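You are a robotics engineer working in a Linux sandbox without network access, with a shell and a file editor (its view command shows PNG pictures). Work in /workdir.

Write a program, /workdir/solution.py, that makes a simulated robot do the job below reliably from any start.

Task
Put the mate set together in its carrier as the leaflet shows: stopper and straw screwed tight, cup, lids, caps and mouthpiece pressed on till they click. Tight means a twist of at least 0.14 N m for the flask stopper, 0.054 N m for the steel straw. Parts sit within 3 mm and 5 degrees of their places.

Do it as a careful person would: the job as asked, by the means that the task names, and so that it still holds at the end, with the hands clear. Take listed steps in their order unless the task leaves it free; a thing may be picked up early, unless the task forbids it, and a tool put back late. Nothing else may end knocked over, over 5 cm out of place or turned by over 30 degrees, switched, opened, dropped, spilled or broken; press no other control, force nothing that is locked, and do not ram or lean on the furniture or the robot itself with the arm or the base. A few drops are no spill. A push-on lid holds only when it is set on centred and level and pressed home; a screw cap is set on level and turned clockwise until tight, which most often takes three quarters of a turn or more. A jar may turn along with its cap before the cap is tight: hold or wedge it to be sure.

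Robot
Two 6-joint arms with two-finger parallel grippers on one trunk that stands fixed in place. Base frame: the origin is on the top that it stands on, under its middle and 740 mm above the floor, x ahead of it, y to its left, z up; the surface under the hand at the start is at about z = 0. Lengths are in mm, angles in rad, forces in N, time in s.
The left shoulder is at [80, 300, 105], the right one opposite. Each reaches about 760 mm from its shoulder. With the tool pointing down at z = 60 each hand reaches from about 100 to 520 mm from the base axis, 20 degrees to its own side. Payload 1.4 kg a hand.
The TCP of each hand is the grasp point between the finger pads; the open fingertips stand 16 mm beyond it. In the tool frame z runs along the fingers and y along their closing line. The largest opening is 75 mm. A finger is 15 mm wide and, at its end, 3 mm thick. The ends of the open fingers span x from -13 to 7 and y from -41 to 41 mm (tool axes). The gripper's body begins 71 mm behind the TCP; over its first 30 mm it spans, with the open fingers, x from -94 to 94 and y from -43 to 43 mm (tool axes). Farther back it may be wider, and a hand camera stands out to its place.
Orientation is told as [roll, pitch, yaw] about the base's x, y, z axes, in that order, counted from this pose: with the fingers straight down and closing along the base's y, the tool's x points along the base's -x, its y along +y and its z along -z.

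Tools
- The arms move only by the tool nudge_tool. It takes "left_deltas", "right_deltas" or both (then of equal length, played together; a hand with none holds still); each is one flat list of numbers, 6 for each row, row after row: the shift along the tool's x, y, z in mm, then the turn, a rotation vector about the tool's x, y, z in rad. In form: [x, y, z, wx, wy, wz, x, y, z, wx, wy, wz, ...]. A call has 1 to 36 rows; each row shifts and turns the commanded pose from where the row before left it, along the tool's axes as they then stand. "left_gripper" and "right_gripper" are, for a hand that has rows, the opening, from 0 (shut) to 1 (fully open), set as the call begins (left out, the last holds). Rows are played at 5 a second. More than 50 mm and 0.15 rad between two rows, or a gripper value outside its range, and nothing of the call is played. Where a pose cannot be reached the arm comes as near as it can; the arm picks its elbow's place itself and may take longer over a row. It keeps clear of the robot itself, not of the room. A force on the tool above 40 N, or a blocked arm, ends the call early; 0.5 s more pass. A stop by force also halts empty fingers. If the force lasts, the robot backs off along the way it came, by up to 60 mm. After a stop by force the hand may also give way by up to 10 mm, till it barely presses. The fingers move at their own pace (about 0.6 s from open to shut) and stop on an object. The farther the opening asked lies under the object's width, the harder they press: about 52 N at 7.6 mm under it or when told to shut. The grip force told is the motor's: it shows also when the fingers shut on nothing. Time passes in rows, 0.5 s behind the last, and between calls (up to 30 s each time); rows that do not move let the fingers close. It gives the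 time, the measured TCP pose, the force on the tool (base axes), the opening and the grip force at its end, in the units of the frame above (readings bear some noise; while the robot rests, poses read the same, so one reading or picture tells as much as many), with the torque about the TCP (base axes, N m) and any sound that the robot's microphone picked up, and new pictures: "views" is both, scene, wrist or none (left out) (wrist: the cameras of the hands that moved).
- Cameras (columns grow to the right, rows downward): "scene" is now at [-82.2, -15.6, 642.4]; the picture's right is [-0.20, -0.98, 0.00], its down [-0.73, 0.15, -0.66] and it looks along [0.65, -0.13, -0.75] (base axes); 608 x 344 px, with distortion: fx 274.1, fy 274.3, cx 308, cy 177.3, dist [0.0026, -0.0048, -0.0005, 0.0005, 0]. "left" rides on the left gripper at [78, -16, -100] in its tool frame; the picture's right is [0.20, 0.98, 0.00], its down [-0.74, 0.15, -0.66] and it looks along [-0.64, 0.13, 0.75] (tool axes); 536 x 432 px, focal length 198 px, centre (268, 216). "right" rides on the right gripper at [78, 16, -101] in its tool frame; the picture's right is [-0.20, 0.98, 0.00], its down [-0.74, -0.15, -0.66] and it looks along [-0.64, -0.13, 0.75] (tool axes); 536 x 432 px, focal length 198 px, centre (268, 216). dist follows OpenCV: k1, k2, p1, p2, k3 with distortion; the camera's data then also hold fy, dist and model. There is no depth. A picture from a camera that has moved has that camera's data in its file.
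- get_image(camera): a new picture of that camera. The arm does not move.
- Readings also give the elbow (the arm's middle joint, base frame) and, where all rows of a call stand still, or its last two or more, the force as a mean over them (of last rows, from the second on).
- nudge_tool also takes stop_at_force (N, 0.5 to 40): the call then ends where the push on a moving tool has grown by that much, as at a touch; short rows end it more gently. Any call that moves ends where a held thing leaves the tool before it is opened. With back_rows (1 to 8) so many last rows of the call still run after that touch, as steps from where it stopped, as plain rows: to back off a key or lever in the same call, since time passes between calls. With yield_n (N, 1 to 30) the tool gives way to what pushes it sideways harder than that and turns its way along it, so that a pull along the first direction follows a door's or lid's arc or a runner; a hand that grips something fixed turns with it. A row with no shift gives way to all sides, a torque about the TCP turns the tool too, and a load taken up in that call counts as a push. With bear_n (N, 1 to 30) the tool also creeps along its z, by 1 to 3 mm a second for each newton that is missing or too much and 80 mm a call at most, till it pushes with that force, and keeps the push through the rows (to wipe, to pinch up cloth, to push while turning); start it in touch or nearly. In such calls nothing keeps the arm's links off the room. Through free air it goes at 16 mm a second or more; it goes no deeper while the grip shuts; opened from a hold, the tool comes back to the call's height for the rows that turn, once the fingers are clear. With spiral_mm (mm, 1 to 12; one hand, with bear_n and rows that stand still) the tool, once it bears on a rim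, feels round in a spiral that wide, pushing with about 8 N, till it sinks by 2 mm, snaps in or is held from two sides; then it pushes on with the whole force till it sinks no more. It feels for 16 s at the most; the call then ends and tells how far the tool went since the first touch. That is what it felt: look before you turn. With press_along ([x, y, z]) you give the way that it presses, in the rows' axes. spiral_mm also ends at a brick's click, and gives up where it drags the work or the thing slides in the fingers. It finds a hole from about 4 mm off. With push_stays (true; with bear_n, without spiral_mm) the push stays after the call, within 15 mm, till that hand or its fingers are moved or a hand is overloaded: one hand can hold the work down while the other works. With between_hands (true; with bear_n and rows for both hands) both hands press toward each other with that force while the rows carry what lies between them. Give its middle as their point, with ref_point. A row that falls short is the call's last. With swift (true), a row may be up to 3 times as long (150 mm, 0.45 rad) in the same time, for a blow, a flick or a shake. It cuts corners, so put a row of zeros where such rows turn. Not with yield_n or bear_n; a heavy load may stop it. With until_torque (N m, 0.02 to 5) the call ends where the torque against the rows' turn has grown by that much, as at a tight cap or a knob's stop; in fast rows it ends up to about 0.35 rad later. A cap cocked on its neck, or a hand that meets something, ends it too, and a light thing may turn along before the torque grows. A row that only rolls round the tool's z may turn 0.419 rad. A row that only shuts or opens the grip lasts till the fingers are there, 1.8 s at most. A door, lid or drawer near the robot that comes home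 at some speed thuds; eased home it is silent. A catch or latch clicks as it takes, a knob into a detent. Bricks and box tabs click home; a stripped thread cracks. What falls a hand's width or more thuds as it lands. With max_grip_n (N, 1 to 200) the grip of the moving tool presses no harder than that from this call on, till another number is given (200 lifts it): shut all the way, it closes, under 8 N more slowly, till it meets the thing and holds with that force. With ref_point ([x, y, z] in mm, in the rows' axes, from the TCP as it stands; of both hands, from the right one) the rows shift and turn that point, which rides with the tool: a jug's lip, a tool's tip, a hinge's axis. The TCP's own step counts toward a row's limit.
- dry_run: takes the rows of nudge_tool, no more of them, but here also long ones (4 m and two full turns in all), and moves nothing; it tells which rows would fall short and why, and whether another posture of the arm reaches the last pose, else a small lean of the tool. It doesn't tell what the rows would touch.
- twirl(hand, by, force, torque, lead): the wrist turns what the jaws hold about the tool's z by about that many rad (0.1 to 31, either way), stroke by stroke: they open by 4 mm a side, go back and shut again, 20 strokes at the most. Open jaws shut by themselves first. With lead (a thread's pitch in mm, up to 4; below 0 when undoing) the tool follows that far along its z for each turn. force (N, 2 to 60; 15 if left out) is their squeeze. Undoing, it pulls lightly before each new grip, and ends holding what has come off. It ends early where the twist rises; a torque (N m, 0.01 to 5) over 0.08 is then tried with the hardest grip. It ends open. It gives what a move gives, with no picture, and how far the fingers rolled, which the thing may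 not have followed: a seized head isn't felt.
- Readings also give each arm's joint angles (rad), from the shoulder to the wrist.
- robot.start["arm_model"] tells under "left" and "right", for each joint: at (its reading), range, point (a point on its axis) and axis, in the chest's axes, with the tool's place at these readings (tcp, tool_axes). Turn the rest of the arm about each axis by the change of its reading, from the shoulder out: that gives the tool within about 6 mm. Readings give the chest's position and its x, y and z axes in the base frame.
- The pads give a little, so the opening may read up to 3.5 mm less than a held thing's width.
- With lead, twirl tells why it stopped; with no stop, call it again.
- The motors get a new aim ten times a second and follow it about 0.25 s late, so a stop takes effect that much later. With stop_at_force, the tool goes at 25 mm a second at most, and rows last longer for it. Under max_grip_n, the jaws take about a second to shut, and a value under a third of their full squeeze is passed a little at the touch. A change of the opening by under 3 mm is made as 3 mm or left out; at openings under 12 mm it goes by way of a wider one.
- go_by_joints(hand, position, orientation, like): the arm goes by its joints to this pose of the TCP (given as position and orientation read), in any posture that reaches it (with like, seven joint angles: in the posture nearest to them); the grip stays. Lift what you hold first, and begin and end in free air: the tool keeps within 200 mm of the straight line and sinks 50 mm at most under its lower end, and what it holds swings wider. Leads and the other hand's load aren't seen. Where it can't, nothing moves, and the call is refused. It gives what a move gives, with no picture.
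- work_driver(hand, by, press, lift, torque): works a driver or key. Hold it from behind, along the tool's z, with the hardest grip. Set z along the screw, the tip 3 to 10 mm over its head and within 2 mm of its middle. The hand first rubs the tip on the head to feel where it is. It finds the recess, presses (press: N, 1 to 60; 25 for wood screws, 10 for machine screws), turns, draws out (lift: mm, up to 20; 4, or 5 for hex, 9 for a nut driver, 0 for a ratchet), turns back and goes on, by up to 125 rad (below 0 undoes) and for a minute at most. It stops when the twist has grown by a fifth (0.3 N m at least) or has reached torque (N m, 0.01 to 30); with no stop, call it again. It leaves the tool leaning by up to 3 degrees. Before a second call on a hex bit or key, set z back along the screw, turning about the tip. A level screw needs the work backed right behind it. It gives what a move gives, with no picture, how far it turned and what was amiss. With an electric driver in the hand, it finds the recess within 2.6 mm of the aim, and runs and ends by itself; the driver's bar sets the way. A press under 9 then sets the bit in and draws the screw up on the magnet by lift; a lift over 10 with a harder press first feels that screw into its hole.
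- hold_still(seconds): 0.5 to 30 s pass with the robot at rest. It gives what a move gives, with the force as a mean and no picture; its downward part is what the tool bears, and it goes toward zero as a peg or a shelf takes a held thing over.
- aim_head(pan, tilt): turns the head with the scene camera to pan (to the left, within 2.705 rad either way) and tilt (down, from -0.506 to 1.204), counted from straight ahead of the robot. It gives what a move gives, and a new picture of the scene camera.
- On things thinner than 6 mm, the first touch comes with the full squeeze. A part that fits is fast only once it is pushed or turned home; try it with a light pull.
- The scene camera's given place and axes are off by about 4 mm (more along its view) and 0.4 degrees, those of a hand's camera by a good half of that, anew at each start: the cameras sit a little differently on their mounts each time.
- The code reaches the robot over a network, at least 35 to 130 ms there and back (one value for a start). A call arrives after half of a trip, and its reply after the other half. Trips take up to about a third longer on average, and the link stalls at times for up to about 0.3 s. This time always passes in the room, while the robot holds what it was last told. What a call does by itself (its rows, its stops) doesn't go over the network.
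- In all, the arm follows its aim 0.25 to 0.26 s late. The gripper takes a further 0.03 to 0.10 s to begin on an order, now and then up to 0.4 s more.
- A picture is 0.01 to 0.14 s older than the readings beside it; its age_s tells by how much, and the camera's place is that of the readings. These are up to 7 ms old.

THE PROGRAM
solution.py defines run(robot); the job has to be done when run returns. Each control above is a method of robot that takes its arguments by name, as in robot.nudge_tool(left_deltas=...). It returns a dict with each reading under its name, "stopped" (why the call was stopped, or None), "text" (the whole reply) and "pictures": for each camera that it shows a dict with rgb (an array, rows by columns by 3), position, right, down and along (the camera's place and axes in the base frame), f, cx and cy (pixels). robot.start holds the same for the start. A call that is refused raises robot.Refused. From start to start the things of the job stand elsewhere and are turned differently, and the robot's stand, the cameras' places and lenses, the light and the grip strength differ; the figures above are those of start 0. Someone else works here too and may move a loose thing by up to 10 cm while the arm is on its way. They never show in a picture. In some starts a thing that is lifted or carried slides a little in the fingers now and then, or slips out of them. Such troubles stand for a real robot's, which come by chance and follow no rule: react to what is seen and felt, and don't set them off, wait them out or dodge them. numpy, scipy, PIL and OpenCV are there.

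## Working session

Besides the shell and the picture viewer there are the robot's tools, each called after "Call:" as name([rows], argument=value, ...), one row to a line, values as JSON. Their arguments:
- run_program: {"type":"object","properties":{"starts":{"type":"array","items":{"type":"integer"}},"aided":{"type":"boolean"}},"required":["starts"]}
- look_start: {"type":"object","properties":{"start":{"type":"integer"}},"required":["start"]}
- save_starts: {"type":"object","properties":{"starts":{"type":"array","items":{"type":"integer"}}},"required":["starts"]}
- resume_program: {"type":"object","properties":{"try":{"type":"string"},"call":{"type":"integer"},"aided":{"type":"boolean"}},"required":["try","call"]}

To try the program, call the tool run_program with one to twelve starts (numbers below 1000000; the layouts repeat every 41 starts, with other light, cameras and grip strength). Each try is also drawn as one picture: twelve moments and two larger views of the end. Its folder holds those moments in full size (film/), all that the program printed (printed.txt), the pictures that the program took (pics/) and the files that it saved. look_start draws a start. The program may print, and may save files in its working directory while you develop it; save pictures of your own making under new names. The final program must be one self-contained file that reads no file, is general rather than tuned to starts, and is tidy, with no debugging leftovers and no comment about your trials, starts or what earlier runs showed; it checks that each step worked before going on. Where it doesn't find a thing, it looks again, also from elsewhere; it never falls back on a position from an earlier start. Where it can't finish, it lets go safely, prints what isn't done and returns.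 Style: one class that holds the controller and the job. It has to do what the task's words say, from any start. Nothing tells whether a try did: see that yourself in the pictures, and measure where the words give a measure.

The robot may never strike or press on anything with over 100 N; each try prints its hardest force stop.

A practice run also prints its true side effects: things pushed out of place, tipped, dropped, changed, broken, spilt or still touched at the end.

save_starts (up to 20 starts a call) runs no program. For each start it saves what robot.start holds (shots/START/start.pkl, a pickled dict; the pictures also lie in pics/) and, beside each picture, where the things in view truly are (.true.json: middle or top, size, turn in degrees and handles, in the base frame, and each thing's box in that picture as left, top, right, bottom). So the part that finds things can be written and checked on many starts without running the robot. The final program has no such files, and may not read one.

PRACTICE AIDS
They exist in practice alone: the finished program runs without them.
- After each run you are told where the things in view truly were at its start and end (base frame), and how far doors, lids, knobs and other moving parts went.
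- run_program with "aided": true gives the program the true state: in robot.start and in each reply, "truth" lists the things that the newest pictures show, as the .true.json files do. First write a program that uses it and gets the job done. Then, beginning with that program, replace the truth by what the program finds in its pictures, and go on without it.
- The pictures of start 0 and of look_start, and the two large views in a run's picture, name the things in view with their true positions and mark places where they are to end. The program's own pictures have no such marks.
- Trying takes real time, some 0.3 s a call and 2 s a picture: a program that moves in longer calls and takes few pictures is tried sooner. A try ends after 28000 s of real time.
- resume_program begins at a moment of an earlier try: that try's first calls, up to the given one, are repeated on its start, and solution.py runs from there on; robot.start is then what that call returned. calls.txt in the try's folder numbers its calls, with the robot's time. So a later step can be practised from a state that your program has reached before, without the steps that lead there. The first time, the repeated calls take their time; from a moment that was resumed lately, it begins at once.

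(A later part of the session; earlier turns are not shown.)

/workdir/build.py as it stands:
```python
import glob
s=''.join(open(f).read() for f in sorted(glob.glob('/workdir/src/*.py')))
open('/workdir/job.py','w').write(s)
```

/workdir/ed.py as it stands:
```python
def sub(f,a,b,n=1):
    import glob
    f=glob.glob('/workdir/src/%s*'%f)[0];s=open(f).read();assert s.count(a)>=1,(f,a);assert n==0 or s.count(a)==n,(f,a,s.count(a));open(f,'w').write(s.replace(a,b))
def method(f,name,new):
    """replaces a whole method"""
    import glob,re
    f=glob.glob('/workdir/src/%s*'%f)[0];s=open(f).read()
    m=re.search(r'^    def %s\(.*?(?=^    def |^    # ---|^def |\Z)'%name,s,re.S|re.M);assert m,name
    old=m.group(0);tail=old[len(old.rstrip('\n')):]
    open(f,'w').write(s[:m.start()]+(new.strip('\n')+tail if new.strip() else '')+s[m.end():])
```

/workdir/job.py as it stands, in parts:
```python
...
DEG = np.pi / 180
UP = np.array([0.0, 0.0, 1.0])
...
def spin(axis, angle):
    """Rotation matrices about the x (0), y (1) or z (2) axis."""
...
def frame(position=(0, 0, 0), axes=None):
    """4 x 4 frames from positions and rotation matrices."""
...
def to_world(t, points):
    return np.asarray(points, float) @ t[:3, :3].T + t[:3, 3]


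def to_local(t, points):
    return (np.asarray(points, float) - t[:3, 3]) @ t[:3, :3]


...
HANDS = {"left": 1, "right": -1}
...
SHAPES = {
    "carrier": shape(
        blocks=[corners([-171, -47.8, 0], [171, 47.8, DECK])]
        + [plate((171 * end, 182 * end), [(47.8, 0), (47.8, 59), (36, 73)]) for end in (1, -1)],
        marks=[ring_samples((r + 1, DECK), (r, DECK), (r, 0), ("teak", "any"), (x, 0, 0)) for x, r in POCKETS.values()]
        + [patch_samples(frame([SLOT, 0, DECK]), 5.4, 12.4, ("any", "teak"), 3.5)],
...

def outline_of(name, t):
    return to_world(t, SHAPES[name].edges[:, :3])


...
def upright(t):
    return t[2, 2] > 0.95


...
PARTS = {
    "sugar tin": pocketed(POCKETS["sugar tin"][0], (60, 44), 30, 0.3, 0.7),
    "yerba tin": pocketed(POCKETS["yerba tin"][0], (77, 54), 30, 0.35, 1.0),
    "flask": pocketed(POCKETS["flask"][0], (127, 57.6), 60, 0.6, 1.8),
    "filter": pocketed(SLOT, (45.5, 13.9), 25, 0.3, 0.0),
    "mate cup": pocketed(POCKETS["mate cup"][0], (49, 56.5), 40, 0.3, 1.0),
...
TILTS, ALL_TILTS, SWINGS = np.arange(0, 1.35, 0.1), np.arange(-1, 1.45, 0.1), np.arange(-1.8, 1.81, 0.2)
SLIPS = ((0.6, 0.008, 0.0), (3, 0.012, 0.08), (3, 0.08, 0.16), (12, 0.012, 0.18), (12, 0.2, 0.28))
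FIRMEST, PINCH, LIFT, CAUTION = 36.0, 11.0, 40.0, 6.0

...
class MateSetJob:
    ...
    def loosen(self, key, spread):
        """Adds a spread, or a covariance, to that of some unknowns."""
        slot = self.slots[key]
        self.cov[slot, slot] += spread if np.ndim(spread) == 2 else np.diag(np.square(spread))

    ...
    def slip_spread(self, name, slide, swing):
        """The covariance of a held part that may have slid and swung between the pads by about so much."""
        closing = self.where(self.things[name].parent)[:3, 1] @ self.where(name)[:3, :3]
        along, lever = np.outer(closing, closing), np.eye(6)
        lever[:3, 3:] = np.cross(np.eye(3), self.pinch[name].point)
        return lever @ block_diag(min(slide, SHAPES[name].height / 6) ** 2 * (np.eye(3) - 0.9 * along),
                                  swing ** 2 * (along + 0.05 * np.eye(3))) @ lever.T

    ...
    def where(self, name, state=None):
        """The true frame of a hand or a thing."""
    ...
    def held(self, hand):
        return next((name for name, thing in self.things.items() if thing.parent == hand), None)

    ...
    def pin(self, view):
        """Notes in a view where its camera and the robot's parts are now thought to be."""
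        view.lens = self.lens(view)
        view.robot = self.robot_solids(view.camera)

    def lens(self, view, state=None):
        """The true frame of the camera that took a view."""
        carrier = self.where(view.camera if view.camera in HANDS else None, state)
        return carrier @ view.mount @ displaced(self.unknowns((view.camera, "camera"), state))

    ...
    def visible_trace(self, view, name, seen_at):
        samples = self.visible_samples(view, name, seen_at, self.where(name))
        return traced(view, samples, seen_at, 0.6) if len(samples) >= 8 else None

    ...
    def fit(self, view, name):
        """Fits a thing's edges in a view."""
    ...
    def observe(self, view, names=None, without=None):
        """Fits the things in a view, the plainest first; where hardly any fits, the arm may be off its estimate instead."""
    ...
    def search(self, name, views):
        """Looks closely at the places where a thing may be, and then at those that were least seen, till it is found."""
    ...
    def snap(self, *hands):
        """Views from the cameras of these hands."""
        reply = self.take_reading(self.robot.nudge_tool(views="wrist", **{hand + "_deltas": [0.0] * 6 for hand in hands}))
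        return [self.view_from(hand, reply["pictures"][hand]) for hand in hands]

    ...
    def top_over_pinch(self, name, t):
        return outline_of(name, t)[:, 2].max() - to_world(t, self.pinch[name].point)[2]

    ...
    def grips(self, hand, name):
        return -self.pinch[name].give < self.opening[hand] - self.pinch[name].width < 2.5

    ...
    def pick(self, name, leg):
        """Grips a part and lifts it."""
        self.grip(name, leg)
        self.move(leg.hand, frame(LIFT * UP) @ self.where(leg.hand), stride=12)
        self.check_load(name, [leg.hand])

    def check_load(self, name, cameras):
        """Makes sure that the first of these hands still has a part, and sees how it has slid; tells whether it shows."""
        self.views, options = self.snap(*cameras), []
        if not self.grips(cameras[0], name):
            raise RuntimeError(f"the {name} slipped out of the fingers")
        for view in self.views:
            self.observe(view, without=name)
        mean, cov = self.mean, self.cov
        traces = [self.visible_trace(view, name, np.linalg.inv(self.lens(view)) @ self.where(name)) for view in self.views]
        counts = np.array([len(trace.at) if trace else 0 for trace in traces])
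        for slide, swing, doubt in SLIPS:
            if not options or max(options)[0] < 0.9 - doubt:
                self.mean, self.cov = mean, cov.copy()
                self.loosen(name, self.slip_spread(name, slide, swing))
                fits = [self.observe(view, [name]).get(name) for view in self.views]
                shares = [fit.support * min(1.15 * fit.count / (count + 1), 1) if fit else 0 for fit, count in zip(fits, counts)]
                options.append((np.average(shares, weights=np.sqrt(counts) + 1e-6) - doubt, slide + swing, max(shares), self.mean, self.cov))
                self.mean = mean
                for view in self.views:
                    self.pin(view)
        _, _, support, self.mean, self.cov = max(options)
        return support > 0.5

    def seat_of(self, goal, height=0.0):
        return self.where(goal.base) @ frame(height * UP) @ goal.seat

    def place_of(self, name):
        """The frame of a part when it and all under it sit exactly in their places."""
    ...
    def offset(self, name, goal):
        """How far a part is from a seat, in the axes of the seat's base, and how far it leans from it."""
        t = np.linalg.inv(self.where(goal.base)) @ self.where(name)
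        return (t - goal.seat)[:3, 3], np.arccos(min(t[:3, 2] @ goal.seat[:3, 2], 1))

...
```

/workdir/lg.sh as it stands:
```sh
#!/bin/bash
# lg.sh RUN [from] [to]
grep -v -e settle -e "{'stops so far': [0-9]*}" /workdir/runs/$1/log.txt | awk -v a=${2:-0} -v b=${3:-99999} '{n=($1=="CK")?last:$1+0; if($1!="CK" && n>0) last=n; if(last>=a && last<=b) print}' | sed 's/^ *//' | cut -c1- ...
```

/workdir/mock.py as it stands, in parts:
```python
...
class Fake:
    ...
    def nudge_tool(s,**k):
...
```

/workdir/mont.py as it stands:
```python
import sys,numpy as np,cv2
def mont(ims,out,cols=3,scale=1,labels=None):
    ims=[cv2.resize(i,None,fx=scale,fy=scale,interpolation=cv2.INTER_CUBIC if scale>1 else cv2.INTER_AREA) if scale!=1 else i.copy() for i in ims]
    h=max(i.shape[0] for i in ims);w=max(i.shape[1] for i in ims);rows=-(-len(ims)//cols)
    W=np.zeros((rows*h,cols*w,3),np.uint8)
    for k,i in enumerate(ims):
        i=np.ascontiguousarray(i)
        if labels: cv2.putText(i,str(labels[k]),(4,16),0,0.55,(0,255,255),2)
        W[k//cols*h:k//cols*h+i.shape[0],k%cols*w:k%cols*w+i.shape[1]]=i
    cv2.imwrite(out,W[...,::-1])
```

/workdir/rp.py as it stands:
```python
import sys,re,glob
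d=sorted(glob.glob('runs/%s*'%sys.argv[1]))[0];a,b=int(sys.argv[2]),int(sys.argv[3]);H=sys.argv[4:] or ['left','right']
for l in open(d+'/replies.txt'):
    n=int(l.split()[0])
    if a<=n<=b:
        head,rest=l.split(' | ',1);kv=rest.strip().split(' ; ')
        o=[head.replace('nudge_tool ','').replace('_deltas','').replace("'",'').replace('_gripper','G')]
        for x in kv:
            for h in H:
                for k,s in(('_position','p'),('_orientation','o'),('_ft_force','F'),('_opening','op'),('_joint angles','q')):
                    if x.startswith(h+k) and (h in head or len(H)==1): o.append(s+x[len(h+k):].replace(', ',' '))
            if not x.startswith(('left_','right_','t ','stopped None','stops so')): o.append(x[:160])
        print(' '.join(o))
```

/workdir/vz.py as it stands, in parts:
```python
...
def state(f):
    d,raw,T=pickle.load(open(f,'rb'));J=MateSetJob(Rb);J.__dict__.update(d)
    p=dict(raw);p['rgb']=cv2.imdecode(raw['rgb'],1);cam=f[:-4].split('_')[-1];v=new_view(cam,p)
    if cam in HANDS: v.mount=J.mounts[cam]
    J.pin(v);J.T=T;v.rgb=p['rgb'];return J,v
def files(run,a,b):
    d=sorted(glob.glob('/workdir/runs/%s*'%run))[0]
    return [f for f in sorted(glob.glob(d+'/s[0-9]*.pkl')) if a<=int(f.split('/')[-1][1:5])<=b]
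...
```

View /workdir/v/a.png

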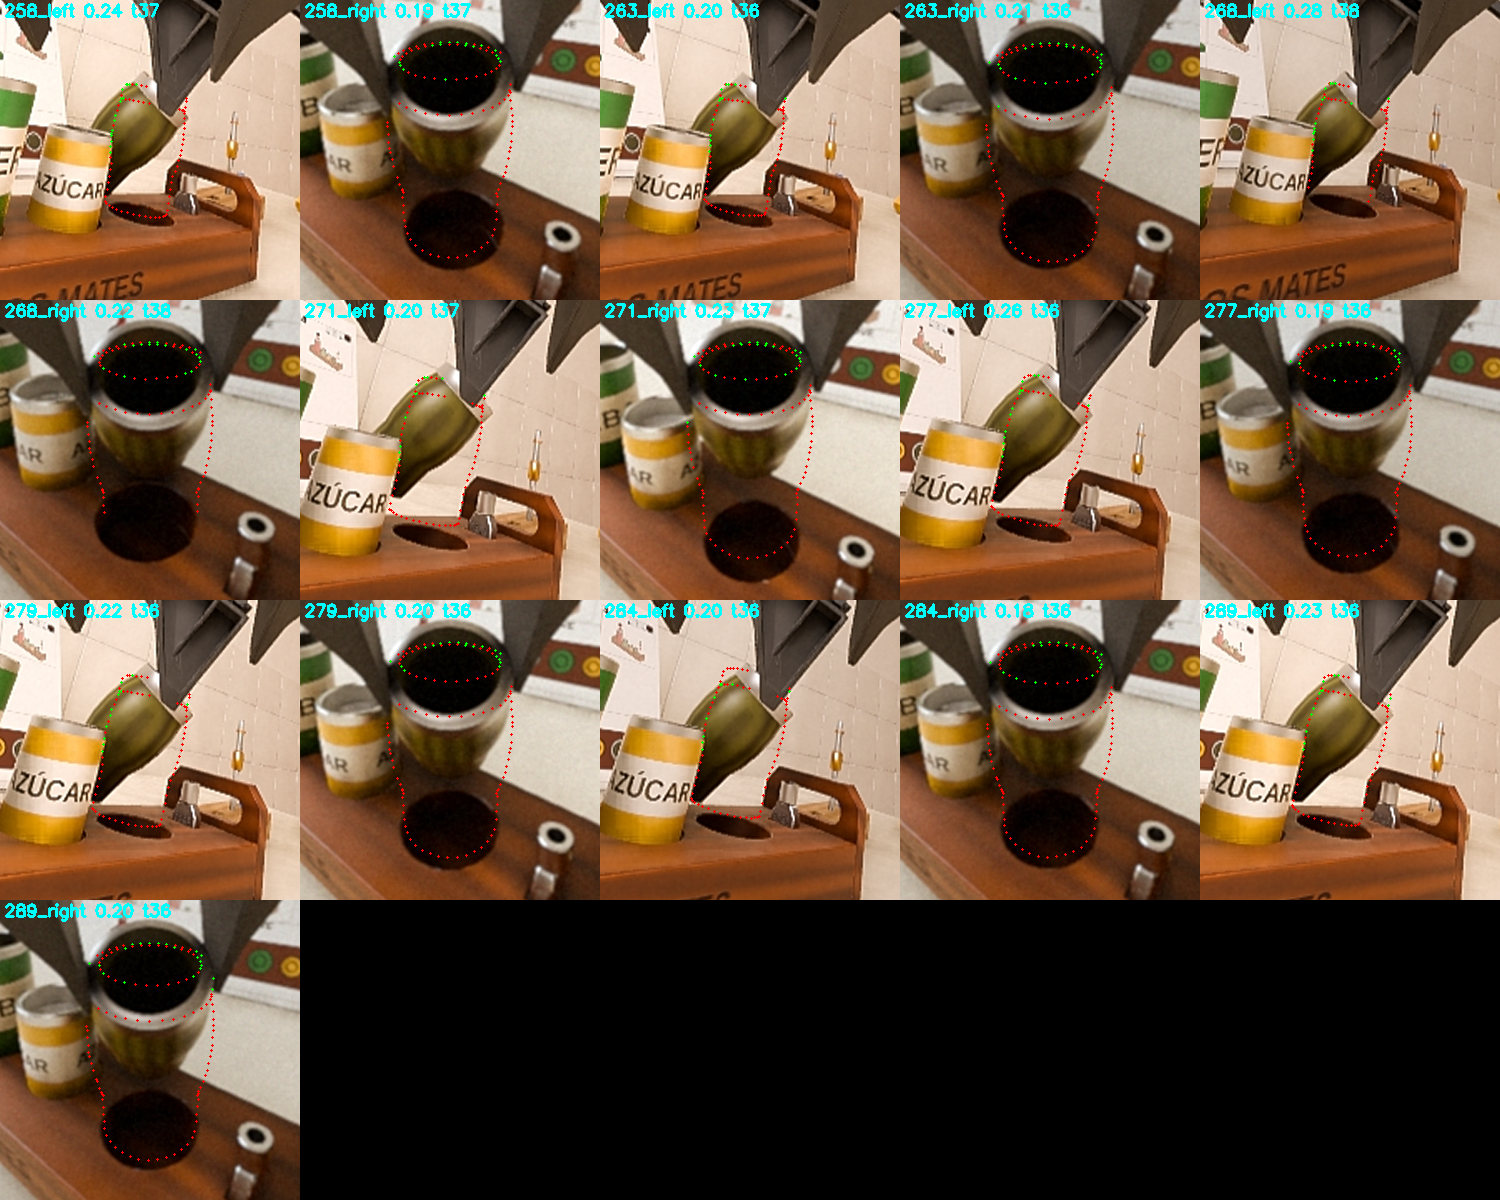

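```bash
cd /workdir && ./lg.sh 036_start93 210 243 | cut -c1-165 | tail -9; python rp.py 036_start93 228 249 right | cut -c1-118; grep -n -A3 '"mate cup": shape' src/20_shapes.py; python vz.py 036_start93 228 250 "mate cup" 5 110
```

```text
CK filter call 217 517s wait 429 cpu 52 t 533 rss 329
217 ASSEMBLE mate cup
218 plan right merit 12.9 [ 499.21 -492.91   59.14   -0.41    0.4 ] [ 312.23 -297.98   73.43    0.82    0.4 ] carrier 0.1s
234 SLIP? mate cup 0 moved [-0.  0. -0.] turn 0.0 err [-2.1  0.9 36.1] lean 0.2 true 4
234 unshown mate cup
234 picked F[ 2. -0.  1.] T[ 0.03 -0.01  0.  ] op 51.4 g 34 mate cup yaw -154 z -1 tilt 4 xy [506.0, -495.0] pinch [-0.2  0.1 46.8]
238 SLIP? mate cup 0 moved [0. 0. 0.] turn 0.0 err [-4.5 -4.5 35.5] lean 6.2 true 3
238 unshown mate cup
243 SLIP? mate cup 0 moved [  2.1   7.7 -32.4] turn 7.5 err [-4.3 -0.4 -5.8] lean 1.7 true 0
228 {right: 8} p [500.8 -487.9 62.8] o [0.049 -0.361 -0.504] F [-0.1 0.3 0.7] op 72.5 q [-0.417 0.663 0.0 1.187 0.927 
229 {right: 8} p [500.3 -486.6 53.4] o [0.058 -0.335 -0.504] F [-3.9 2.3 -2.2] op 72.5 q [-0.417 0.689 0.0 1.178 0.935
230 {right: 8} p [501.4 -487.6 56.7] o [0.049 -0.339 -0.502] F [-1.1 0.3 0.1] op 72.5 q [-0.417 0.691 0.0 1.162 0.946 
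231 {views: wrist, right: 1} p [501.4 -487.6 56.6] o [0.049 -0.339 -0.502] F [-1.8 0.5 -0.6] op 72.5 q [-0.417 0.691 0
232 {max_grip_n: 40, rightG: 0.0, right: 2} p [501.2 -487.6 54.8] o [0.051 -0.333 -0.502] F [0.5 -0.4 0.7] op 56.7 q [
233 {right: 5} p [502.7 -487.8 92.6] o [0.054 -0.335 -0.503] F [-2.2 1.7 0.2] op 51.4 q [-0.419 0.71 0.0 0.986 1.107 1
234 {views: wrist, right: 1} p [502.8 -487.3 92.7] o [0.054 -0.335 -0.503] F [1.5 -0.4 0.7] op 51.4 q [-0.417 0.71 0.0
235 {right: 30} p [329.2 -294.5 126.8] o [0.039 -0.45 0.731] F [0.5 -0.1 12.9] op 51.4 q [-0.084 -0.166 0.0 1.974 1.04
236 {leftG: 1.0, left: 36} p [329.5 -294.2 126.7] o [0.039 -0.452 0.731] F [-0.1 -0.4 9.5] op 51.4 q [-0.084 -0.166 0.
237 {leftG: 1.0, left: 12} p [329.6 -294.1 126.6] o [0.039 -0.452 0.731] F [-0.6 0.0 10.8] op 51.4 q [-0.084 -0.166 0.
238 {views: wrist, right: 1, left: 1} p [329.6 -294.1 126.6] o [0.039 -0.452 0.731] F [0.3 0.1 9.5] op 51.4 q [-0.084 
239 {right: 8} p [330.4 -294.5 125.1] o [0.028 -0.464 0.735] F [-0.6 -0.8 15.2] op 51.7 q [-0.087 -0.176 0.0 1.991 1.0
240 {right: 8} p [330.4 -296.1 120.5] o [0.019 -0.45 0.736] F [-0.9 -0.1 19.9] op 52.1 q [-0.084 -0.171 0.0 2.004 1.00
241 {right: 8} p [330.0 -295.5 117.7] o [0.022 -0.442 0.737] F [-0.5 -0.9 25.8] op 52.5 q [-0.079 -0.164 0.0 2.007 1.0
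242 {right: 8} p [329.3 -295.5 117.1] o [0.03 -0.44 0.735] F [-1.3 -0.2 31.0] op 52.5 q [-0.08 -0.162 0.0 2.007 1.007 
243 {views: wrist, right: 1, left: 1} p [329.3 -295.5 117.1] o [0.03 -0.44 0.735] F [-1.9 -0.7 30.6] op 52.5 q [-0.08 
244 {right: 8} p [318.6 -298.3 120.0] o [-0.016 -0.476 0.78] F [0.4 2.9 14.9] op 51.9 q [-0.098 -0.248 0.0 2.07 0.988 
245 {right: 8} p [306.1 -305.9 120.0] o [-0.021 -0.438 0.747] F [1.5 1.2 12.8] op 51.9 q [-0.11 -0.278 0.0 2.086 1.021
246 {right: 8} p [287.8 -309.5 112.6] o [0.032 -0.366 0.708] F [-0.3 -2.6 8.2] op 51.9 q [-0.117 -0.271 0.0 2.096 1.08
247 {right: 8} p [288.2 -309.1 113.1] o [0.035 -0.361 0.707] F [-0.2 -3.3 7.3] op 51.9 q [-0.113 -0.264 0.0 2.089 1.08
248 {views: wrist, right: 1, left: 1} p [288.2 -309.1 113.1] o [0.035 -0.361 0.707] F [-0.3 -2.9 7.9] op 51.9 q [-0.11
249 {right: 8} p [288.2 -308.7 113.0] o [0.033 -0.361 0.707] F [1.3 -4.0 7.6] op 51.9 q [-0.112 -0.267 0.0 2.093 1.087
146:    "mate cup": shape(
147-        [(0, 0, "olive"), (23.7, 0, "olive"), (23.8, 24, "olive"), (26.9, 36, "olive"), (28.3, 48, "olive"), (28.2, 60, "olive"),
148-         (26.2, 75.4, "steel"), (26.5, 85.4, "steel"), (24.5, 87.4, "steel"), (21.3, 87.4, "mirror"), (21.3, 30, "any"), (0, 30)],
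149-        probe=("olive", (0, 0, 40), (26, 26), 27)),
```

View /workdir/v/a.png

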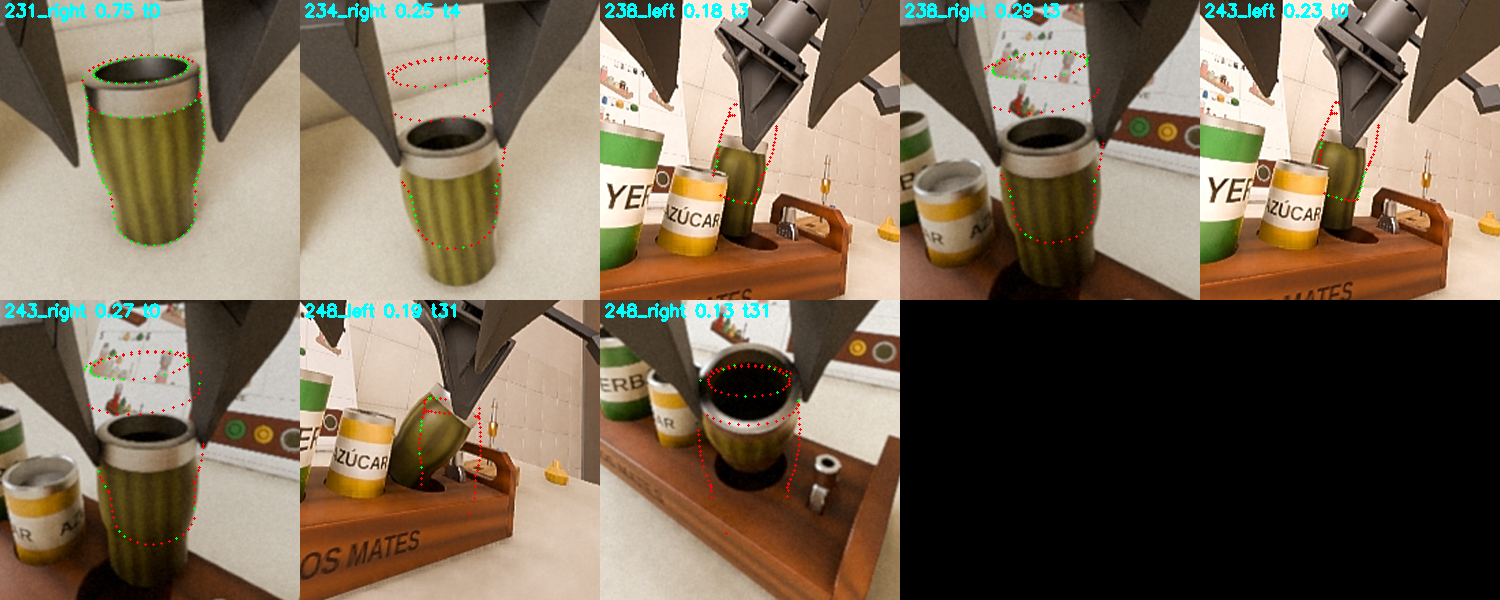

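```bash
cd /workdir && for d in runs/03[3-6]_start*; do grep -h "unshown" $d/log.txt | awk -v d=${d#runs/} '{k=$3" "$4; if(!c[k]++) f[k]=$1} END{for(k in c) printf "%s %s x%d @%s; ", d,k,c[k],f[k]}'; done; echo; grep -h -B1 " picked " runs/03[3-6]_start*/log.txt | grep -c unshown;  grep -h -c " picked " runs/03[3-6]_start*/log.txt | paste -sd+ | bc; grep -h "SLIP?" runs/03[4-6]_start*/log.txt | grep -v "mate cup" | cut -c1-130 | head -30; cat t17.py | head -30 | cut -c1-200
```

```text
033_start0 stopper  x1 @354; 033_start4 green cap x2 @169; 036_start93 mate cup x48 @234; 
2
    858 SLIP? green cap 0 moved [ 0.8 -0.5  4.6] turn 0.1 err [ 2.9 -3.5 -0.7] lean 0.5 true 1
    219 SLIP? filter 0 moved [0.1 0.1 0.2] turn 4.0 err [-7.2 -8.5 -0.6] lean 0.4 true 1
    263 SLIP? straw 0 moved [-7.  -3.9 -1.3] turn 7.9 err [ 3.9  3.8 -2.2] lean 12.6 true 5
    266 SLIP? straw 0 moved [ 0.2 -0.3  0.1] turn 0.2 err [ 2.1  2.6 -2.6] lean 1.6 true 6
    269 SLIP? straw 0 moved [ 7.3 -0.9  2.3] turn 8.1 err [ 1.4  1.5 -0.6] lean 7.9 true 7
    168 SLIP? flask 0 moved [14.4 -1.4  1.5] turn 5.0 err [-1.   3.5 -1.4] lean 83.1 true 83
    210 SLIP? flask 0 moved [-0.4  0.2  3. ] turn 0.1 err [0.1 6.9 0.2] lean 89.9 true 90
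    233 SLIP? filter 0 moved [-0.  -0.  -0.2] turn 4.6 err [ 3.2  1.9 -0.9] lean 0.8 true 1
    102 SLIP? yerba tin 0 moved [-4.6  3.  -3. ] turn 2.0 err [ 0.4  0.8 -0.4] lean 2.1 true 2
    984 SLIP? steel cup 0 moved [ 0.2  0.8 -3.7] turn 0.6 err [ 1.5  0.8 -0.1] lean 0.9 true 1
    64 SLIP? sugar tin 0 moved [-3.1  0.1  0.4] turn 2.2 err [ 0.5  0.9 -0.9] lean 2.6 true 4
    210 SLIP? filter 0 moved [ 0.1 -0.2  0.2] turn 3.6 err [ 2.2  0.7 -0.3] lean 0.8 true 1
"""replays check_load on saved views, as it was and with the estimate put off"""
import sys,collections
from vz import *
from scipy.linalg import block_diag
rng=np.random.default_rng(1);R=collections.defaultdict(list)
def old(J,name,slip,guided=False):
    c=J.where(J.things[name].parent)[:3,1]@J.where(name)[:3,:3];a=np.outer(c,c);s=0.025*(0.3 if guided else min(slip,9))
    return block_diag((0.3+slip)**2*(np.eye(3)-0.9*a),s**2*(a+0.05*np.eye(3)))
def err(J,name):
    T=J.T[name];t=J.where(name);c=to_world(t,[0,0,SHAPES[name].height/2])
    return np.linalg.norm(np.r_[c[:2]-T['centre'][:2],c[2]-np.mean(T['foot_top_z'])]),abs(np.arccos(min(1,t[2,2]))/DEG-T['tilt'])
def case(run,n,verbose=False):
    F=files(run,n,n);S=[state(f) for f in F];J=S[0][0];hs=[h for h in HANDS if J.held(h)]
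    if not hs or any(v.camera=='scene' for _,v in S): return
    h=hs[0];name=J.held(h);S.sort(key=lambda p:p[1].camera!=h);J=S[0][0];views=[v for _,v in S]
    if views[0].camera!=h: return
    J.loosen(name,-old(J,name,J.slip));sl=J.slots[name]
    if np.linalg.eigvalsh(J.cov[sl,sl]).min()<-1e-6: J.loosen(name,old(J,name,J.slip)-old(J,name,J.slip,True))
    J.snap=lambda *c:views;m,c,t0=J.mean.copy(),J.cov.copy(),J.where(name);e0=err(J,name);loc=J.things[name].local.copy()
    cl=J.where(h)[:3,1]@t0[:3,:3];p=PARTS[name].grip[0]*UP;out=[]
    for kind,d in (('none',np.eye(4)),('slide',frame(min(6,SHAPES[name].height/5)*UP)),('swing',frame(p)@displaced(np.r_[0,0,0,cl*0.11*rng.choice([-1,1])])@frame(-p))):
        J.mean,J.cov=m.copy(),c.copy();J.things[name].local=loc@d
        for v in views: J.pin(v)
        J.check_load(name,[v.camera for v in views]);x=np.linalg.inv(t0)@J.where(name)
        out.append((np.linalg.norm(x[:3,3]),np.linalg.norm(rotation_vector(x[:3,:3]))/DEG))
    if verbose: print(run,n,name,len(views),'before',np.round(e0,1),np.round(out,1).tolist())
    if e0[1]<2.5 and e0[0]<4: R[name,len(views)].append(np.ravel(out))
if __name__=='__main__':
    for a in(('028_start19',264),('028_start19',295),('028_start12',1938),('028_start34',324)): case(*a,True)
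    for run in sys.argv[1:]:bash: bc: command not found
```

```bash
cd /workdir && cat > /tmp/t.py <<'E'
import sys;sys.path.insert(0,'/workdir')
from ed import *
method('60','check_load','''    def check_load(self, name, cameras):
        """Makes sure that the first of these hands still has a part, and sees how it has slid; tells whether it shows."""
        hand, thing, best = cameras[0], self.things[name], SimpleNamespace(score=-9)
        self.views = self.snap(*cameras)
        if not self.grips(hand, name):
            raise RuntimeError(f"the {name} slipped out of the fingers")
        for view in self.views:
            self.observe(view, without=name)
        mean, cov, local = self.mean, self.cov, thing.local
        fall = self.top_over_pinch(name, self.where(name)) * self.where(hand)[2, :3]
        traces = [self.visible_trace(view, name, np.linalg.inv(self.lens(view)) @ self.where(name)) for view in self.views]
        counts = np.array([len(trace.at) if trace else 0 for trace in traces])
        for slip in SLIPS:
            if best.score < 0.9 - slip.doubt:
                self.mean, self.cov = mean, cov.copy()
                thing.local = frame(PINCH * UP, spin(1, slip.turn)) @ frame(-PINCH * UP - slip.drop * fall) @ local
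                self.loosen(name, self.slip_spread(name, slip.slide, slip.swing))
                fits = [self.observe(view, [name]).get(name) for view in self.views]
                shares = [fit.support * min(1.15 * fit.count / (count + 1), 1) if fit else 0 for fit, count in zip(fits, counts)]
                score = np.average(shares, weights=np.sqrt(counts) + 1e-6) - slip.doubt
                if score > best.score:
                    best = SimpleNamespace(score=score, support=max(shares), state=(self.mean, self.cov, thing.local))
        self.mean, self.cov, thing.local = best.state
        for view in self.views:
            self.pin(view)
        return best.support > 0.5
''')
sub('22','''SLIPS = ((0.6, 0.008, 0.0), (3, 0.012, 0.08), (3, 0.08, 0.16), (12, 0.012, 0.18), (12, 0.2, 0.28))
''','''SLIPS = [slipped(0.0, 0.6, 0.008), slipped(0.08, 3, 0.012), slipped(0.16, 3, 0.08), slipped(0.18, 12, 0.012), slipped(0.28, 12, 0.2)] + [
    slipped(0.32, 8, 0.18, drop, turn) for turn in (0, 0.35, -0.35, 0.7, -0.7) for drop in (0.9, 0.45, 0)]
''')
sub('22','''def outline_of(name, t):''','''def slipped(doubt, slide, swing, drop=0.0, turn=0.0):
    """A guess at how a held part has slipped: down by a share of its height over the pads, and round their closing line.

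    It may be off by about the slide and the swing, and it must fit the pictures better by the doubt to be believed.
    """
    return SimpleNamespace(doubt=doubt, slide=slide, swing=swing, drop=drop, turn=turn)


def outline_of(name, t):''')
sub('60','''        self.check_load(name, [leg.hand])
''','''        if not self.check_load(name, [leg.hand]):
            raise RuntimeError(f"the {name} does not show in the fingers")
''')
E
python /tmp/t.py && python build.py && cat > /tmp/t2.py <<'E'
import sys;sys.path.insert(0,'/workdir')
from vz import *
def err(J,name):
    T=J.T[name];t=J.where(name);c=to_world(t,[0,0,SHAPES[name].height/2])
    return np.r_[c[:2]-T['centre'][:2],c[2]-np.mean(T['foot_top_z'])].round(1),round(np.arccos(min(1,t[2,2]))/DEG),T['tilt']
def case(run,n):
    S=[state(f) for f in files(run,n,n)];J=S[0][0];h=[h for h in HANDS if J.held(h)][0];name=J.held(h);S.sort(key=lambda p:p[1].camera!=h);J=S[0][0];views=[v for _,v in S]
    if not hasattr(J,'pinch') or 0: pass
    J.snap=lambda *c:views;e=err(J,name);t0=time.time();ok=J.check_load(name,[v.camera for v in views]);print(run,n,name,len(views),e,'->',ok,err(J,name),'%.1fs'%(time.time()-t0))
for a in [('036_start93',n) for n in(234,238,243,248,258,263,417)]+[('033_start0',354),('033_start4',169)]:
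    try: case(*a)
    except Exception as e: print(a,repr(e))
E
python /tmp/t2.py
```

```text
036_start93 234 mate cup 1 (array([-1.5,  0.9, 35.4]), 0, 4) -> True (array([ 0.9, -0.1, -0.2]), 5, 4) 0.9s
036_start93 238 mate cup 2 (array([-5.1, -5.2, 35.2]), 6, 3) -> True (array([ 0.8, -0.7, -0.3]), 2, 3) 1.8s
036_start93 243 mate cup 2 (array([-6.8, -5.1, 26.9]), 6, 0) -> True (array([ 0.6, -0.9, -0.4]), 0, 0) 2.0s
036_start93 248 mate cup 2 (array([-17.1,  -9.9,  -7.7]), 6, 31) -> True (array([-0.1,  1.4,  0.4]), 32, 31) 1.8s
036_start93 258 mate cup 2 (array([-15.5, -13.3, -10.1]), 0, 37) -> True (array([-2.5,  2.6, -1.8]), 36, 37) 1.9s
036_start93 263 mate cup 2 (array([-14.8, -11.5, -10.1]), 0, 36) -> True (array([-2.1,  3.7, -1.7]), 36, 36) 1.9s
036_start93 417 mate cup 1 (array([-16. ,  10.6,  -9.6]), 0, 36) -> True (array([ 2.9, -0.6,  0.9]), 39, 36) 1.0s
033_start0 354 stopper 1 (array([-5.4,  4.1,  0.2]), 91, 75) -> True (array([-10.1,   3. ,   3.3]), 113, 75) 0.8s
033_start4 169 green cap 1 (array([ 0.4,  2.4, -0.8]), 91, 90) -> False (array([2.7, 2.3, 1.7]), 91, 90) 0.6s
```

```bash
cd /workdir && cat > /tmp/t.py <<'E'
import sys;sys.path.insert(0,'/workdir')
from ed import *
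sub('60','''        if not self.check_load(name, [leg.hand]):
''','''        if not self.check_load(name, [leg.hand]) and upright(self.where(name)):
''')
E
python /tmp/t.py; python build.py; ./lg.sh 036_start88 520 566 | cut -c1-130 | head -12; awk '$1>=540 && $1<=592' runs/036_start88/fits.txt | grep -o -E "^[0-9]+ [a-z]+|(stopper|flask|carrier):[^ ]*" | tr '\n' ' '; echo; python rp.py 036_start88 578 590 right | cut -c1-170; cat > /tmp/t2.py <<'E'
import sys;sys.path.insert(0,'/workdir')
from vz import *
for f in files('036_start88',545,600):
    if 'scene' in f: continue
    J,v=state(f)
    a=J.offset('stopper',PARTS['stopper'])[0];fl=J.offset('flask',PARTS['flask'])
    p=to_local(J.where('stopper'),to_world(J.where('right'),PINCH*UP))
    F=J.observe(v)
    print(f[-14:-4],a.round(1),'->',J.offset('stopper',PARTS['stopper'])[0].round(1),'flask',fl[0].round(1),'%.1f'%(fl[1]/DEG),'pinch',p.round(1),'true',J.T['stopper']['centre'],J.T['flask']['tilt'],J.where('stopper')[:3,3].round(1))
E
python /tmp/t2.py
```

```text
524 stroke 1.4 push 3 F[ 1. -1.  0.] T[ 0.01 -0.11  0.05] op 37.0 g 34 z 229.2 lean 0.1/0
529 stroke 1.4 push 3 F[-0. -1.  3.] T[-0.12 -0.07  0.09] op 36.6 g 34 z 227.8 lean 0.1/0
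534 stroke 1.4 push 3 F[ 1. -2.  1.] T[-0.02 -0.01  0.04] op 37.0 g 32 z 226.5 lean 0.1/0
540 stroke 1.4 push 3 F[ 1. -0.  2.] T[-0.08 -0.06  0.11] op 36.6 g 33 z 227.9 lean 0.1/0
545 stroke 1.4 push 3 F[-1. -2.  2.] T[ 0.04 -0.06  0.04] op 37.0 g 32 z 227.1 lean 0.1/0
550 stroke 1.4 push 3 F[0. 0. 3.] T[-0.07 -0.1   0.09] op 36.3 g 33 z 225.7 lean 0.1/0
556 stroke 1.4 push 3 F[-0. -1.  2.] T[ 0.09 -0.1   0.07] op 37.0 g 34 z 224.7 lean 0.1/0
561 stroke 1.4 push 3 F[-0. -1.  2.] T[-0.03 -0.05  0.11] op 36.3 g 33 z 224.8 lean 0.1/0
566 stroke 1.4 push 3 F[-1. -0.  1.] T[-0.02 -0.1   0.09] op 37.0 g 32 z 224.8 lean 0.1/0
554 right carrier:28/0.88/1.0 flask:117/0.69/0.7 stopper:76/0.51/0.8! 570 right carrier:29/0.85/1.0 flask:112/0.74/0.7 stopper:76/0.53/0.7! 586 right carrier:36/0.80/1.1 flask:98/0.72/1.8 stopper:61/0.44/0.8! 
578 {right: 2} p [128.4 -48.2 216.4] o [0.035 -0.498 0.79] F [-0.5 -3.0 -0.7] op 37.0 q [1.374 -0.246 0.0 1.695 1.25 1.806 0.52]
579 {rightG: 0.712, right: 2} p [128.2 -48.2 216.3] o [0.035 -0.498 0.789] F [-0.6 -0.4 -0.9] op 52.9 q [1.374 -0.246 0.0 1.695 1.25 1.806 0.522]
580 {right: 15} p [132.9 -46.1 222.6] o [0.07 -0.665 2.136] F [-0.7 -0.8 -1.3] op 52.9 q [1.04 -0.159 0.0 1.623 1.405 0.953 -1.031]
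581 {max_grip_n: 35, rightG: 0.0, right: 6} p [134.6 -44.3 223.5] o [0.077 -0.657 2.133] F [-0.7 -0.1 -0.5] op 36.6 q [1.042 -0.141 0.0 1.6 1.419 0.958 -1.033]
582 {until_torque: 0.30800000000000005, right: 18} stopped stopped in row 4 (right hand): the torque grew by the amount asked; the commanded pose is now the measured one 
583 {right: 2} p [129.6 -46.1 220.6] o [0.072 -0.639 1.889] F [1.2 0.5 5.5] op 36.6 q [1.098 -0.253 0.0 1.714 1.251 1.077 -0.705]
584 {rightG: 0.712, right: 2} p [129.6 -48.1 216.0] o [0.082 -0.63 1.888] F [1.3 0.4 0.8] op 53.6 q [1.094 -0.253 0.0 1.73 1.251 1.075 -0.714]
585 {right: 5} p [131.6 -46.1 211.8] o [0.084 -0.648 2.117] F [-1.8 -0.7 -0.9] op 53.6 q [1.054 -0.164 0.0 1.667 1.372 0.969 -1.009]
586 {views: wrist, right: 1} p [131.6 -46.1 211.8] o [0.084 -0.648 2.117] F [-1.2 -0.1 -0.8] op 53.6 q [1.054 -0.164 0.0 1.665 1.372 0.969 -1.009]
587 {right: 8} p [130.2 -44.8 214.1] o [0.087 -0.646 2.119] F [0.1 1.3 0.1] op 53.6 q [1.061 -0.157 0.0 1.653 1.379 0.97 -1.004]
588 {right: 8} p [131.0 -43.5 216.2] o [0.092 -0.642 2.124] F [-0.1 1.6 0.1] op 53.6 q [1.061 -0.14 0.0 1.627 1.398 0.969 -1.014]
589 {max_grip_n: 35, rightG: 0.0, right: 6} p [130.4 -43.1 217.3] o [0.082 -0.647 2.136] F [1.7 0.5 -0.3] op 43.3 q [1.063 -0.147 0.0 1.63 1.395 0.969 -1.019]
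590 {leftG: 1.0, left: 2} p [130.6 -42.9 217.4] o [0.08 -0.647 2.138] F [0.3 0.0 -0.3] op 42.9 q [1.063 -0.147 0.0 1.63 1.393 0.969 -1.019]
0554_right [0.1 0.2 4.4] -> [0.1 0.2 4.4] flask [ 0.  -1.3 -0.2] 0.7 pinch [ 3.5 -0.2 24.3] true [126.0, -26.0, 204.0] 1 [128.  -29.1 190. ]
0570_right [0.1 0.2 2.4] -> [0.1 0.2 2.4] flask [-0.  -1.4 -0. ] 0.8 pinch [ 4.1 -0.9 25.9] true [126.0, -26.0, 202.0] 1 [128.3 -29.2 188.2]
0586_right [0.1 0.2 0.4] -> [0.1 0.2 0.4] flask [-0.1 -1.6  0.1] 0.9 pinch [ 3.  -3.5 15.6] true [123.0, -26.0, 201.0] 1 [126.1 -29.3 186.3]
0599_right [-0.   0.2 -0.5] -> [-0.1  0.2  0.8] flask [-0.  -1.2  0.1] 0.3 pinch [ 0.2  2.1 61.1] true [125.0, -26.0, 201.0] 0 [127.4 -28.1 186.4]
```

```bash
cd /workdir && cat > /tmp/t.py <<'E'
import glob,re,numpy as np
np.set_printoptions(precision=1,suppress=True,linewidth=200)
for d in sorted(glob.glob('runs/03[56]*')):
    L=open(d+'/replies.txt').read().splitlines();out=[]
    for i,l in enumerate(L):
        if 'torque grew' in l:
            h='left' if 'left_deltas' in l else 'right'
            P=lambda k:np.array(eval(re.search(h+r'_position (\[.*?\])',L[k]).group(1)))
            if 'deltas' in L[i+3] and h+'_deltas' in L[i+3]:
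                j=i-2 if 'views' not in L[i-2] else i-3
                out.append('%d: stop%s mv%s open%s back%s'%(i+1,P(i)-P(i-1),P(i+1)-P(i),P(i+2)-P(i),P(i+3)-P(j)))
    print(d[5:],*out[:2],sep='\n   ')
E
python /tmp/t.py | head -40; sed -n 582p runs/036_start88/replies.txt | cut -c1-900
```

```text
035_start50
   405: stop[-2.6  1.  -2.1] mv[ 0.7 -1.  -0.1] open[ 0.7 -0.9 -0.5] back[-0.9 -1.3 -0.2]
   411: stop[-0.7  1.1 -0.4] mv[ 0.7 -0.6  0.1] open[ 1.1 -0.1  0.1] back[ 0.7  0.4 -5.8]
035_start54
   362: stop[ 2.  -1.8 -0.2] mv[0. 0. 0.] open[0.1 0.1 0. ] back[-0.8 -3.9 -2.2]
   368: stop[ 0.2 -0.7 -0.1] mv[ 0.9  0.7 -0.2] open[1.3 0.5 0. ] back[2.1 4.8 2.2]
035_start65
   582: stop[-0.9 -0.4 -0.5] mv[-1.4 -0.4 -0.1] open[-1.4 -0.4 -0.1] back[-2.3  2.9  0.5]
   712: stop[-3.4  1.6 -0.8] mv[ 0.6 -0.6  0. ] open[ 1.1 -1.7 -0.2] back[ 1.2 -3.1 -1.3]
035_start71
   374: stop[-1.4  1.1  0. ] mv[ 0.2 -0.7 -0.1] open[ 0.3 -0.8 -0.1] back[-4.1 -2.3  0.8]
   596: stop[ 4.5  3.9 -0.9] mv[ 0.  -0.5  0. ] open[ 0.1 -0.2 -0.1] back[ 0.6 -3.7  2.9]
035_start78
   418: stop[0.6 0.5 0.4] mv[ 2.2 -2.1 -0.4] open[ 2.6 -2.4 -0.4] back[ 3.8 -6.5 -2.2]
   613: stop[ 3.   3.  -0.3] mv[-0.6 -0.3  0. ] open[-1.9  0.5  0. ] back[-2.   1.7 -0.5]
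035_start94
   437: stop[-2.4 -1.9  0. ] mv[ 0.1 -0.1  0.4] open[0.1 0.  0.5] back[-7.4  1.6  9.6]
036_start86
   383: stop[0.2 1.  0.2] mv[1.3 1.4 0. ] open[1.4 1.5 0. ] back[ 2.3  1.8 -4.2]
   531: stop[1.2 4.9 2.2] mv[-0.7 -0.8 -0.1] open[-0.6 -0.4 -0.4] back[-1.2  0.3  2. ]
036_start88
   437: stop[-0.3  2.1  0.4] mv[-0.8 -2.   0.8] open[-0.5 -2.2  0.6] back[ 0.6 -2.1  4.9]
   445: stop[-1.5  2.3  0.2] mv[1.2 0.8 0.3] open[1.3 0.2 0.7] back[3.  2.5 3.6]
036_start89
   383: stop[-4.2 -0.4 -0.4] mv[-0.9 -0.7 -0.3] open[-0.8 -0.9 -0.5] back[ 1.2 -2.2 -3.7]
   391: stop[-0.2  0.3  0.2] mv[ 0.6 -0.6 -0.3] open[ 0.9 -0.6 -0.3] back[-4.1 -1.9  0.4]
036_start93
   700: stop[1.4 0.8 0.7] mv[ 0.8 -0.1  2.9] open[ 0.9 -0.2  3.4] back[-1.2 -1.5  3.7]
   708: stop[0.7 0.8 0.3] mv[0.2 0.8 0.1] open[-0.3  0.6  0.8] back[0.2 4.2 1.8]
036_start96
   378: stop[-0.3  6.9  0. ] mv[-1.8 -0.4 -0.3] open[-2.4 -1.  -1.4] back[-3.  -0.5 -0.6]
   384: stop[ 0.6  1.4 -1.9] mv[-0.2 -0.1  0.2] open[-1.3 -1.4 -2.1] back[-0.4 -0.4 -1.4]
036_start97
   419: stop[ 1.4 -0.1  0.4] mv[-0.3  0.   0.8] open[-0.5  0.   2.5] back[ 5.6 -0.6  0.7]
   425: stop[-0.4  0.8  0.2] mv[-0.9  0.1  1.2] open[-1.5 -0.8  1.1] back[-2.9  1.   3. ]
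036_start98
   356: stop[0.5 1.3 0.3] mv[-0.9 -0.5  0. ] open[-1.4 -1.5 -0.1] back[-3.4 -3.9  0.8]
   509: stop[ 4.   4.4 -0.3] mv[ 1.1  0.8 -0.1] open[4.2 0.  1.3] back[ 3.5 -0.7  0.4]
036_start99
   403: stop[ 0.3 -0.3 -0.1] mv[-0.9  0.   1. ] open[-1.3  0.5  1. ] back[-2.1  5.1  3.1]
582 nudge_tool {'until_torque': 0.30800000000000005, 'right_deltas': 18} | stopped stopped in row 4 (right hand): the torque grew by the amount asked; the commanded pose is now the measured one ; t 1360.4 ; left_position [113.8, -26.2, 159.3] ; left_orientation [0.689, -1.533, -2.286] ; left_ft_force [0.7, 0.0, 0.4] ; left_wrist_torque [-0.12, -0.04, 0.12] ; left_opening 57.4 ; left_gripper_force 42.5 ; left_joint angles [1.232, -0.599, 0.0, 2.871, -0.67, 1.206, -0.037] ; left_elbow [17.0, 421.1, 323.0] ; right_position [131.4, -45.9, 221.2] ; right_orientation [0.08, -0.625, 1.888] ; right_ft_force [-2.7, -0.6, 0.8] ; right_wrist_torque [0.14, 0.07, -0.21] ; right_opening 36.6 ; right_gripper_force 31.5 ; right_joint angles [1.094, -0.234, 0.0, 1.691, 1.274, 1.08, -0.714] ; right_elbow [41.2, -337.0, 361.9] ; stopped in row 4 (right hand) the torque grew by the amount asked; the command
```

```bash
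cd /workdir && cat > solution.py <<'E'
import numpy as np
def run(robot):
    h='right';r=robot.start
    def show(tag,r): print(tag,r['t'],r[h+'_position'],r[h+'_orientation'],r[h+'_ft_force'],r[h+'_opening'],r[h+'_gripper_force'],r['stopped'])
    show('start',r)
    p,o=r[h+'_position'],r[h+'_orientation']
    r=robot.go_by_joints(hand=h,position=p,orientation=o,like=r[h+'_joint angles']);show('gbj',r);print(r['text'][:200])
    r=robot.nudge_tool(right_deltas=[0]*12,right_gripper=0.712);show('open',r)
    for k in range(2):
        r=robot.nudge_tool(right_deltas=[0,0,-10,0,0,0]+[0]*6);show('up',r)
        r=robot.nudge_tool(right_deltas=[0,0,10,0,0,0]+[0]*6);show('down',r)
    r=robot.go_by_joints(hand=h,position=p,orientation=o,like=r[h+'_joint angles']);show('gbj',r)
    r=robot.nudge_tool(right_deltas=[0,0,-10,0,0,0]+[0]*6);show('up',r)
    r=robot.nudge_tool(right_deltas=[0,0,10,0,0,0]+[0]*6);show('down',r)
E
```

```text
(no output)
```

Call:
resume_program(try="036_start88", call=582, aided=true)

```text
start 88: the program ran to its end; ended at 1369 s after 9 calls; force stops 0; side effects: ms flask is still touched; picture: runs/037_start88/film.png
truly, at the start (base frame, mm): mate carrier middle [249.0, -21.0, 37.0], turned 1.0 degrees; red flask middle [574.0, 253.0, 93.0], turned -29.0 degrees; yerba tin middle [466.0, 183.0, 50.0], turned -151.0 degrees; wooden mate cup middle [510.0, -98.0, 44.0], turned 90.0 degrees; straw filter middle [274.0, -235.0, 26.0], turned -99.0 degrees; flask stopper middle [447.0, 371.0, 16.0], turned -42.0 degrees; steel flask cup middle [363.0, 405.0, 27.0], turned 157.0 degrees; green pouring lid middle [197.0, 217.0, 21.0], turned -122.0 degrees; green spout cap middle [291.0, 161.0, 9.0], turned -15.0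 degrees; yellow pouring lid middle [391.0, -145.0, 21.0], turned -130.0 degrees; yellow spout cap middle [305.0, -187.0, 9.0], turned 37.0 degrees; steel straw middle [470.0, -366.0, 72.0], turned -76.0 degrees; blue mouthpiece middle [482.0, -414.0, 42.0], turned -76.0 degrees; straw holder middle [470.0, -366.0, 20.0], turned 14.0 degrees; leaflet middle [668.0, -121.0, 133.0], turned -87.0 degrees
truly, at the end (base frame, mm): mate carrier middle [249.0, -21.0, 37.0], turned 1.0 degrees; red flask middle [124.0, -26.0, 107.0], turned -124.0 degrees; yerba tin middle [202.0, -22.0, 64.0], turned 171.0 degrees; sugar tin middle [274.0, -21.0, 53.0], turned -64.0 degrees; wooden mate cup middle [341.0, -20.0, 58.0], turned 42.0 degrees; flask stopper middle [124.0, -26.0, 201.0], turned -130.0 degrees; steel flask cup middle [363.0, 405.0, 27.0], turned 157.0 degrees; green pouring lid middle [197.0, 217.0, 21.0], turned -122.0 degrees; green spout cap middle [291.0, 161.0, 9.0], turned -15.0 degrees; yellow spout cap middle [305.0, -187.0, 9.0], turned 37.0 degrees; steel straw middle [395.0, -17.0, 122.0], turned -7.0 degrees
start 1360.4 [131.3, -45.9, 221.3] [0.08, -0.625, 1.889] [-1.9, -1.1, 0.9] 36.6 31.9 stopped in row 4 (right hand): the torque grew by the amount asked; the commanded pose is now the measured one
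gbj 1361.2 [131.1, -45.9, 221.3] [0.08, -0.625, 1.885] [-0.6, -0.3, 0.5] 36.6 31.6 None
t: 1361.2
left_position: [113.7, -26.2, 159.3]
left_orientation: [0.691, -1.532, -2.286]
left_ft_force: [-1.4, 0.9, 0.4]
left_wrist_torque: [-0.07, 0.0, 0.0]
left_opening: 57.4
left_gripper_force: 42.
open 1362.3 [131.0, -45.9, 221.3] [0.082, -0.625, 1.887] [0.3, -1.3, -0.3] 53.6 0.0 None
up 1363.3 [134.2, -51.2, 226.8] [0.082, -0.621, 1.885] [-1.1, -0.7, -1.9] 53.6 0.1 None
down 1364.2 [131.8, -47.2, 220.7] [0.084, -0.624, 1.885] [1.1, -0.5, 0.4] 53.6 0.0 None
up 1365.2 [134.0, -51.4, 227.2] [0.082, -0.623, 1.885] [-1.7, -0.6, -0.4] 53.6 0.1 None
down 1366.2 [131.7, -46.7, 222.3] [0.08, -0.628, 1.889] [2.4, 0.6, 3.1] 53.6 0.1 None
gbj 1366.9 [131.1, -46.3, 222.2] [0.082, -0.627, 1.889] [-0.3, -1.5, -1.2] 53.6 0.1 None
up 1367.9 [134.4, -52.0, 228.3] [0.082, -0.623, 1.885] [-1.2, 0.3, -2.2] 53.6 0.0 None
down 1368.8 [131.9, -47.1, 222.3] [0.082, -0.627, 1.885] [0.8, -0.1, 1.2] 53.6 0.1 None
```

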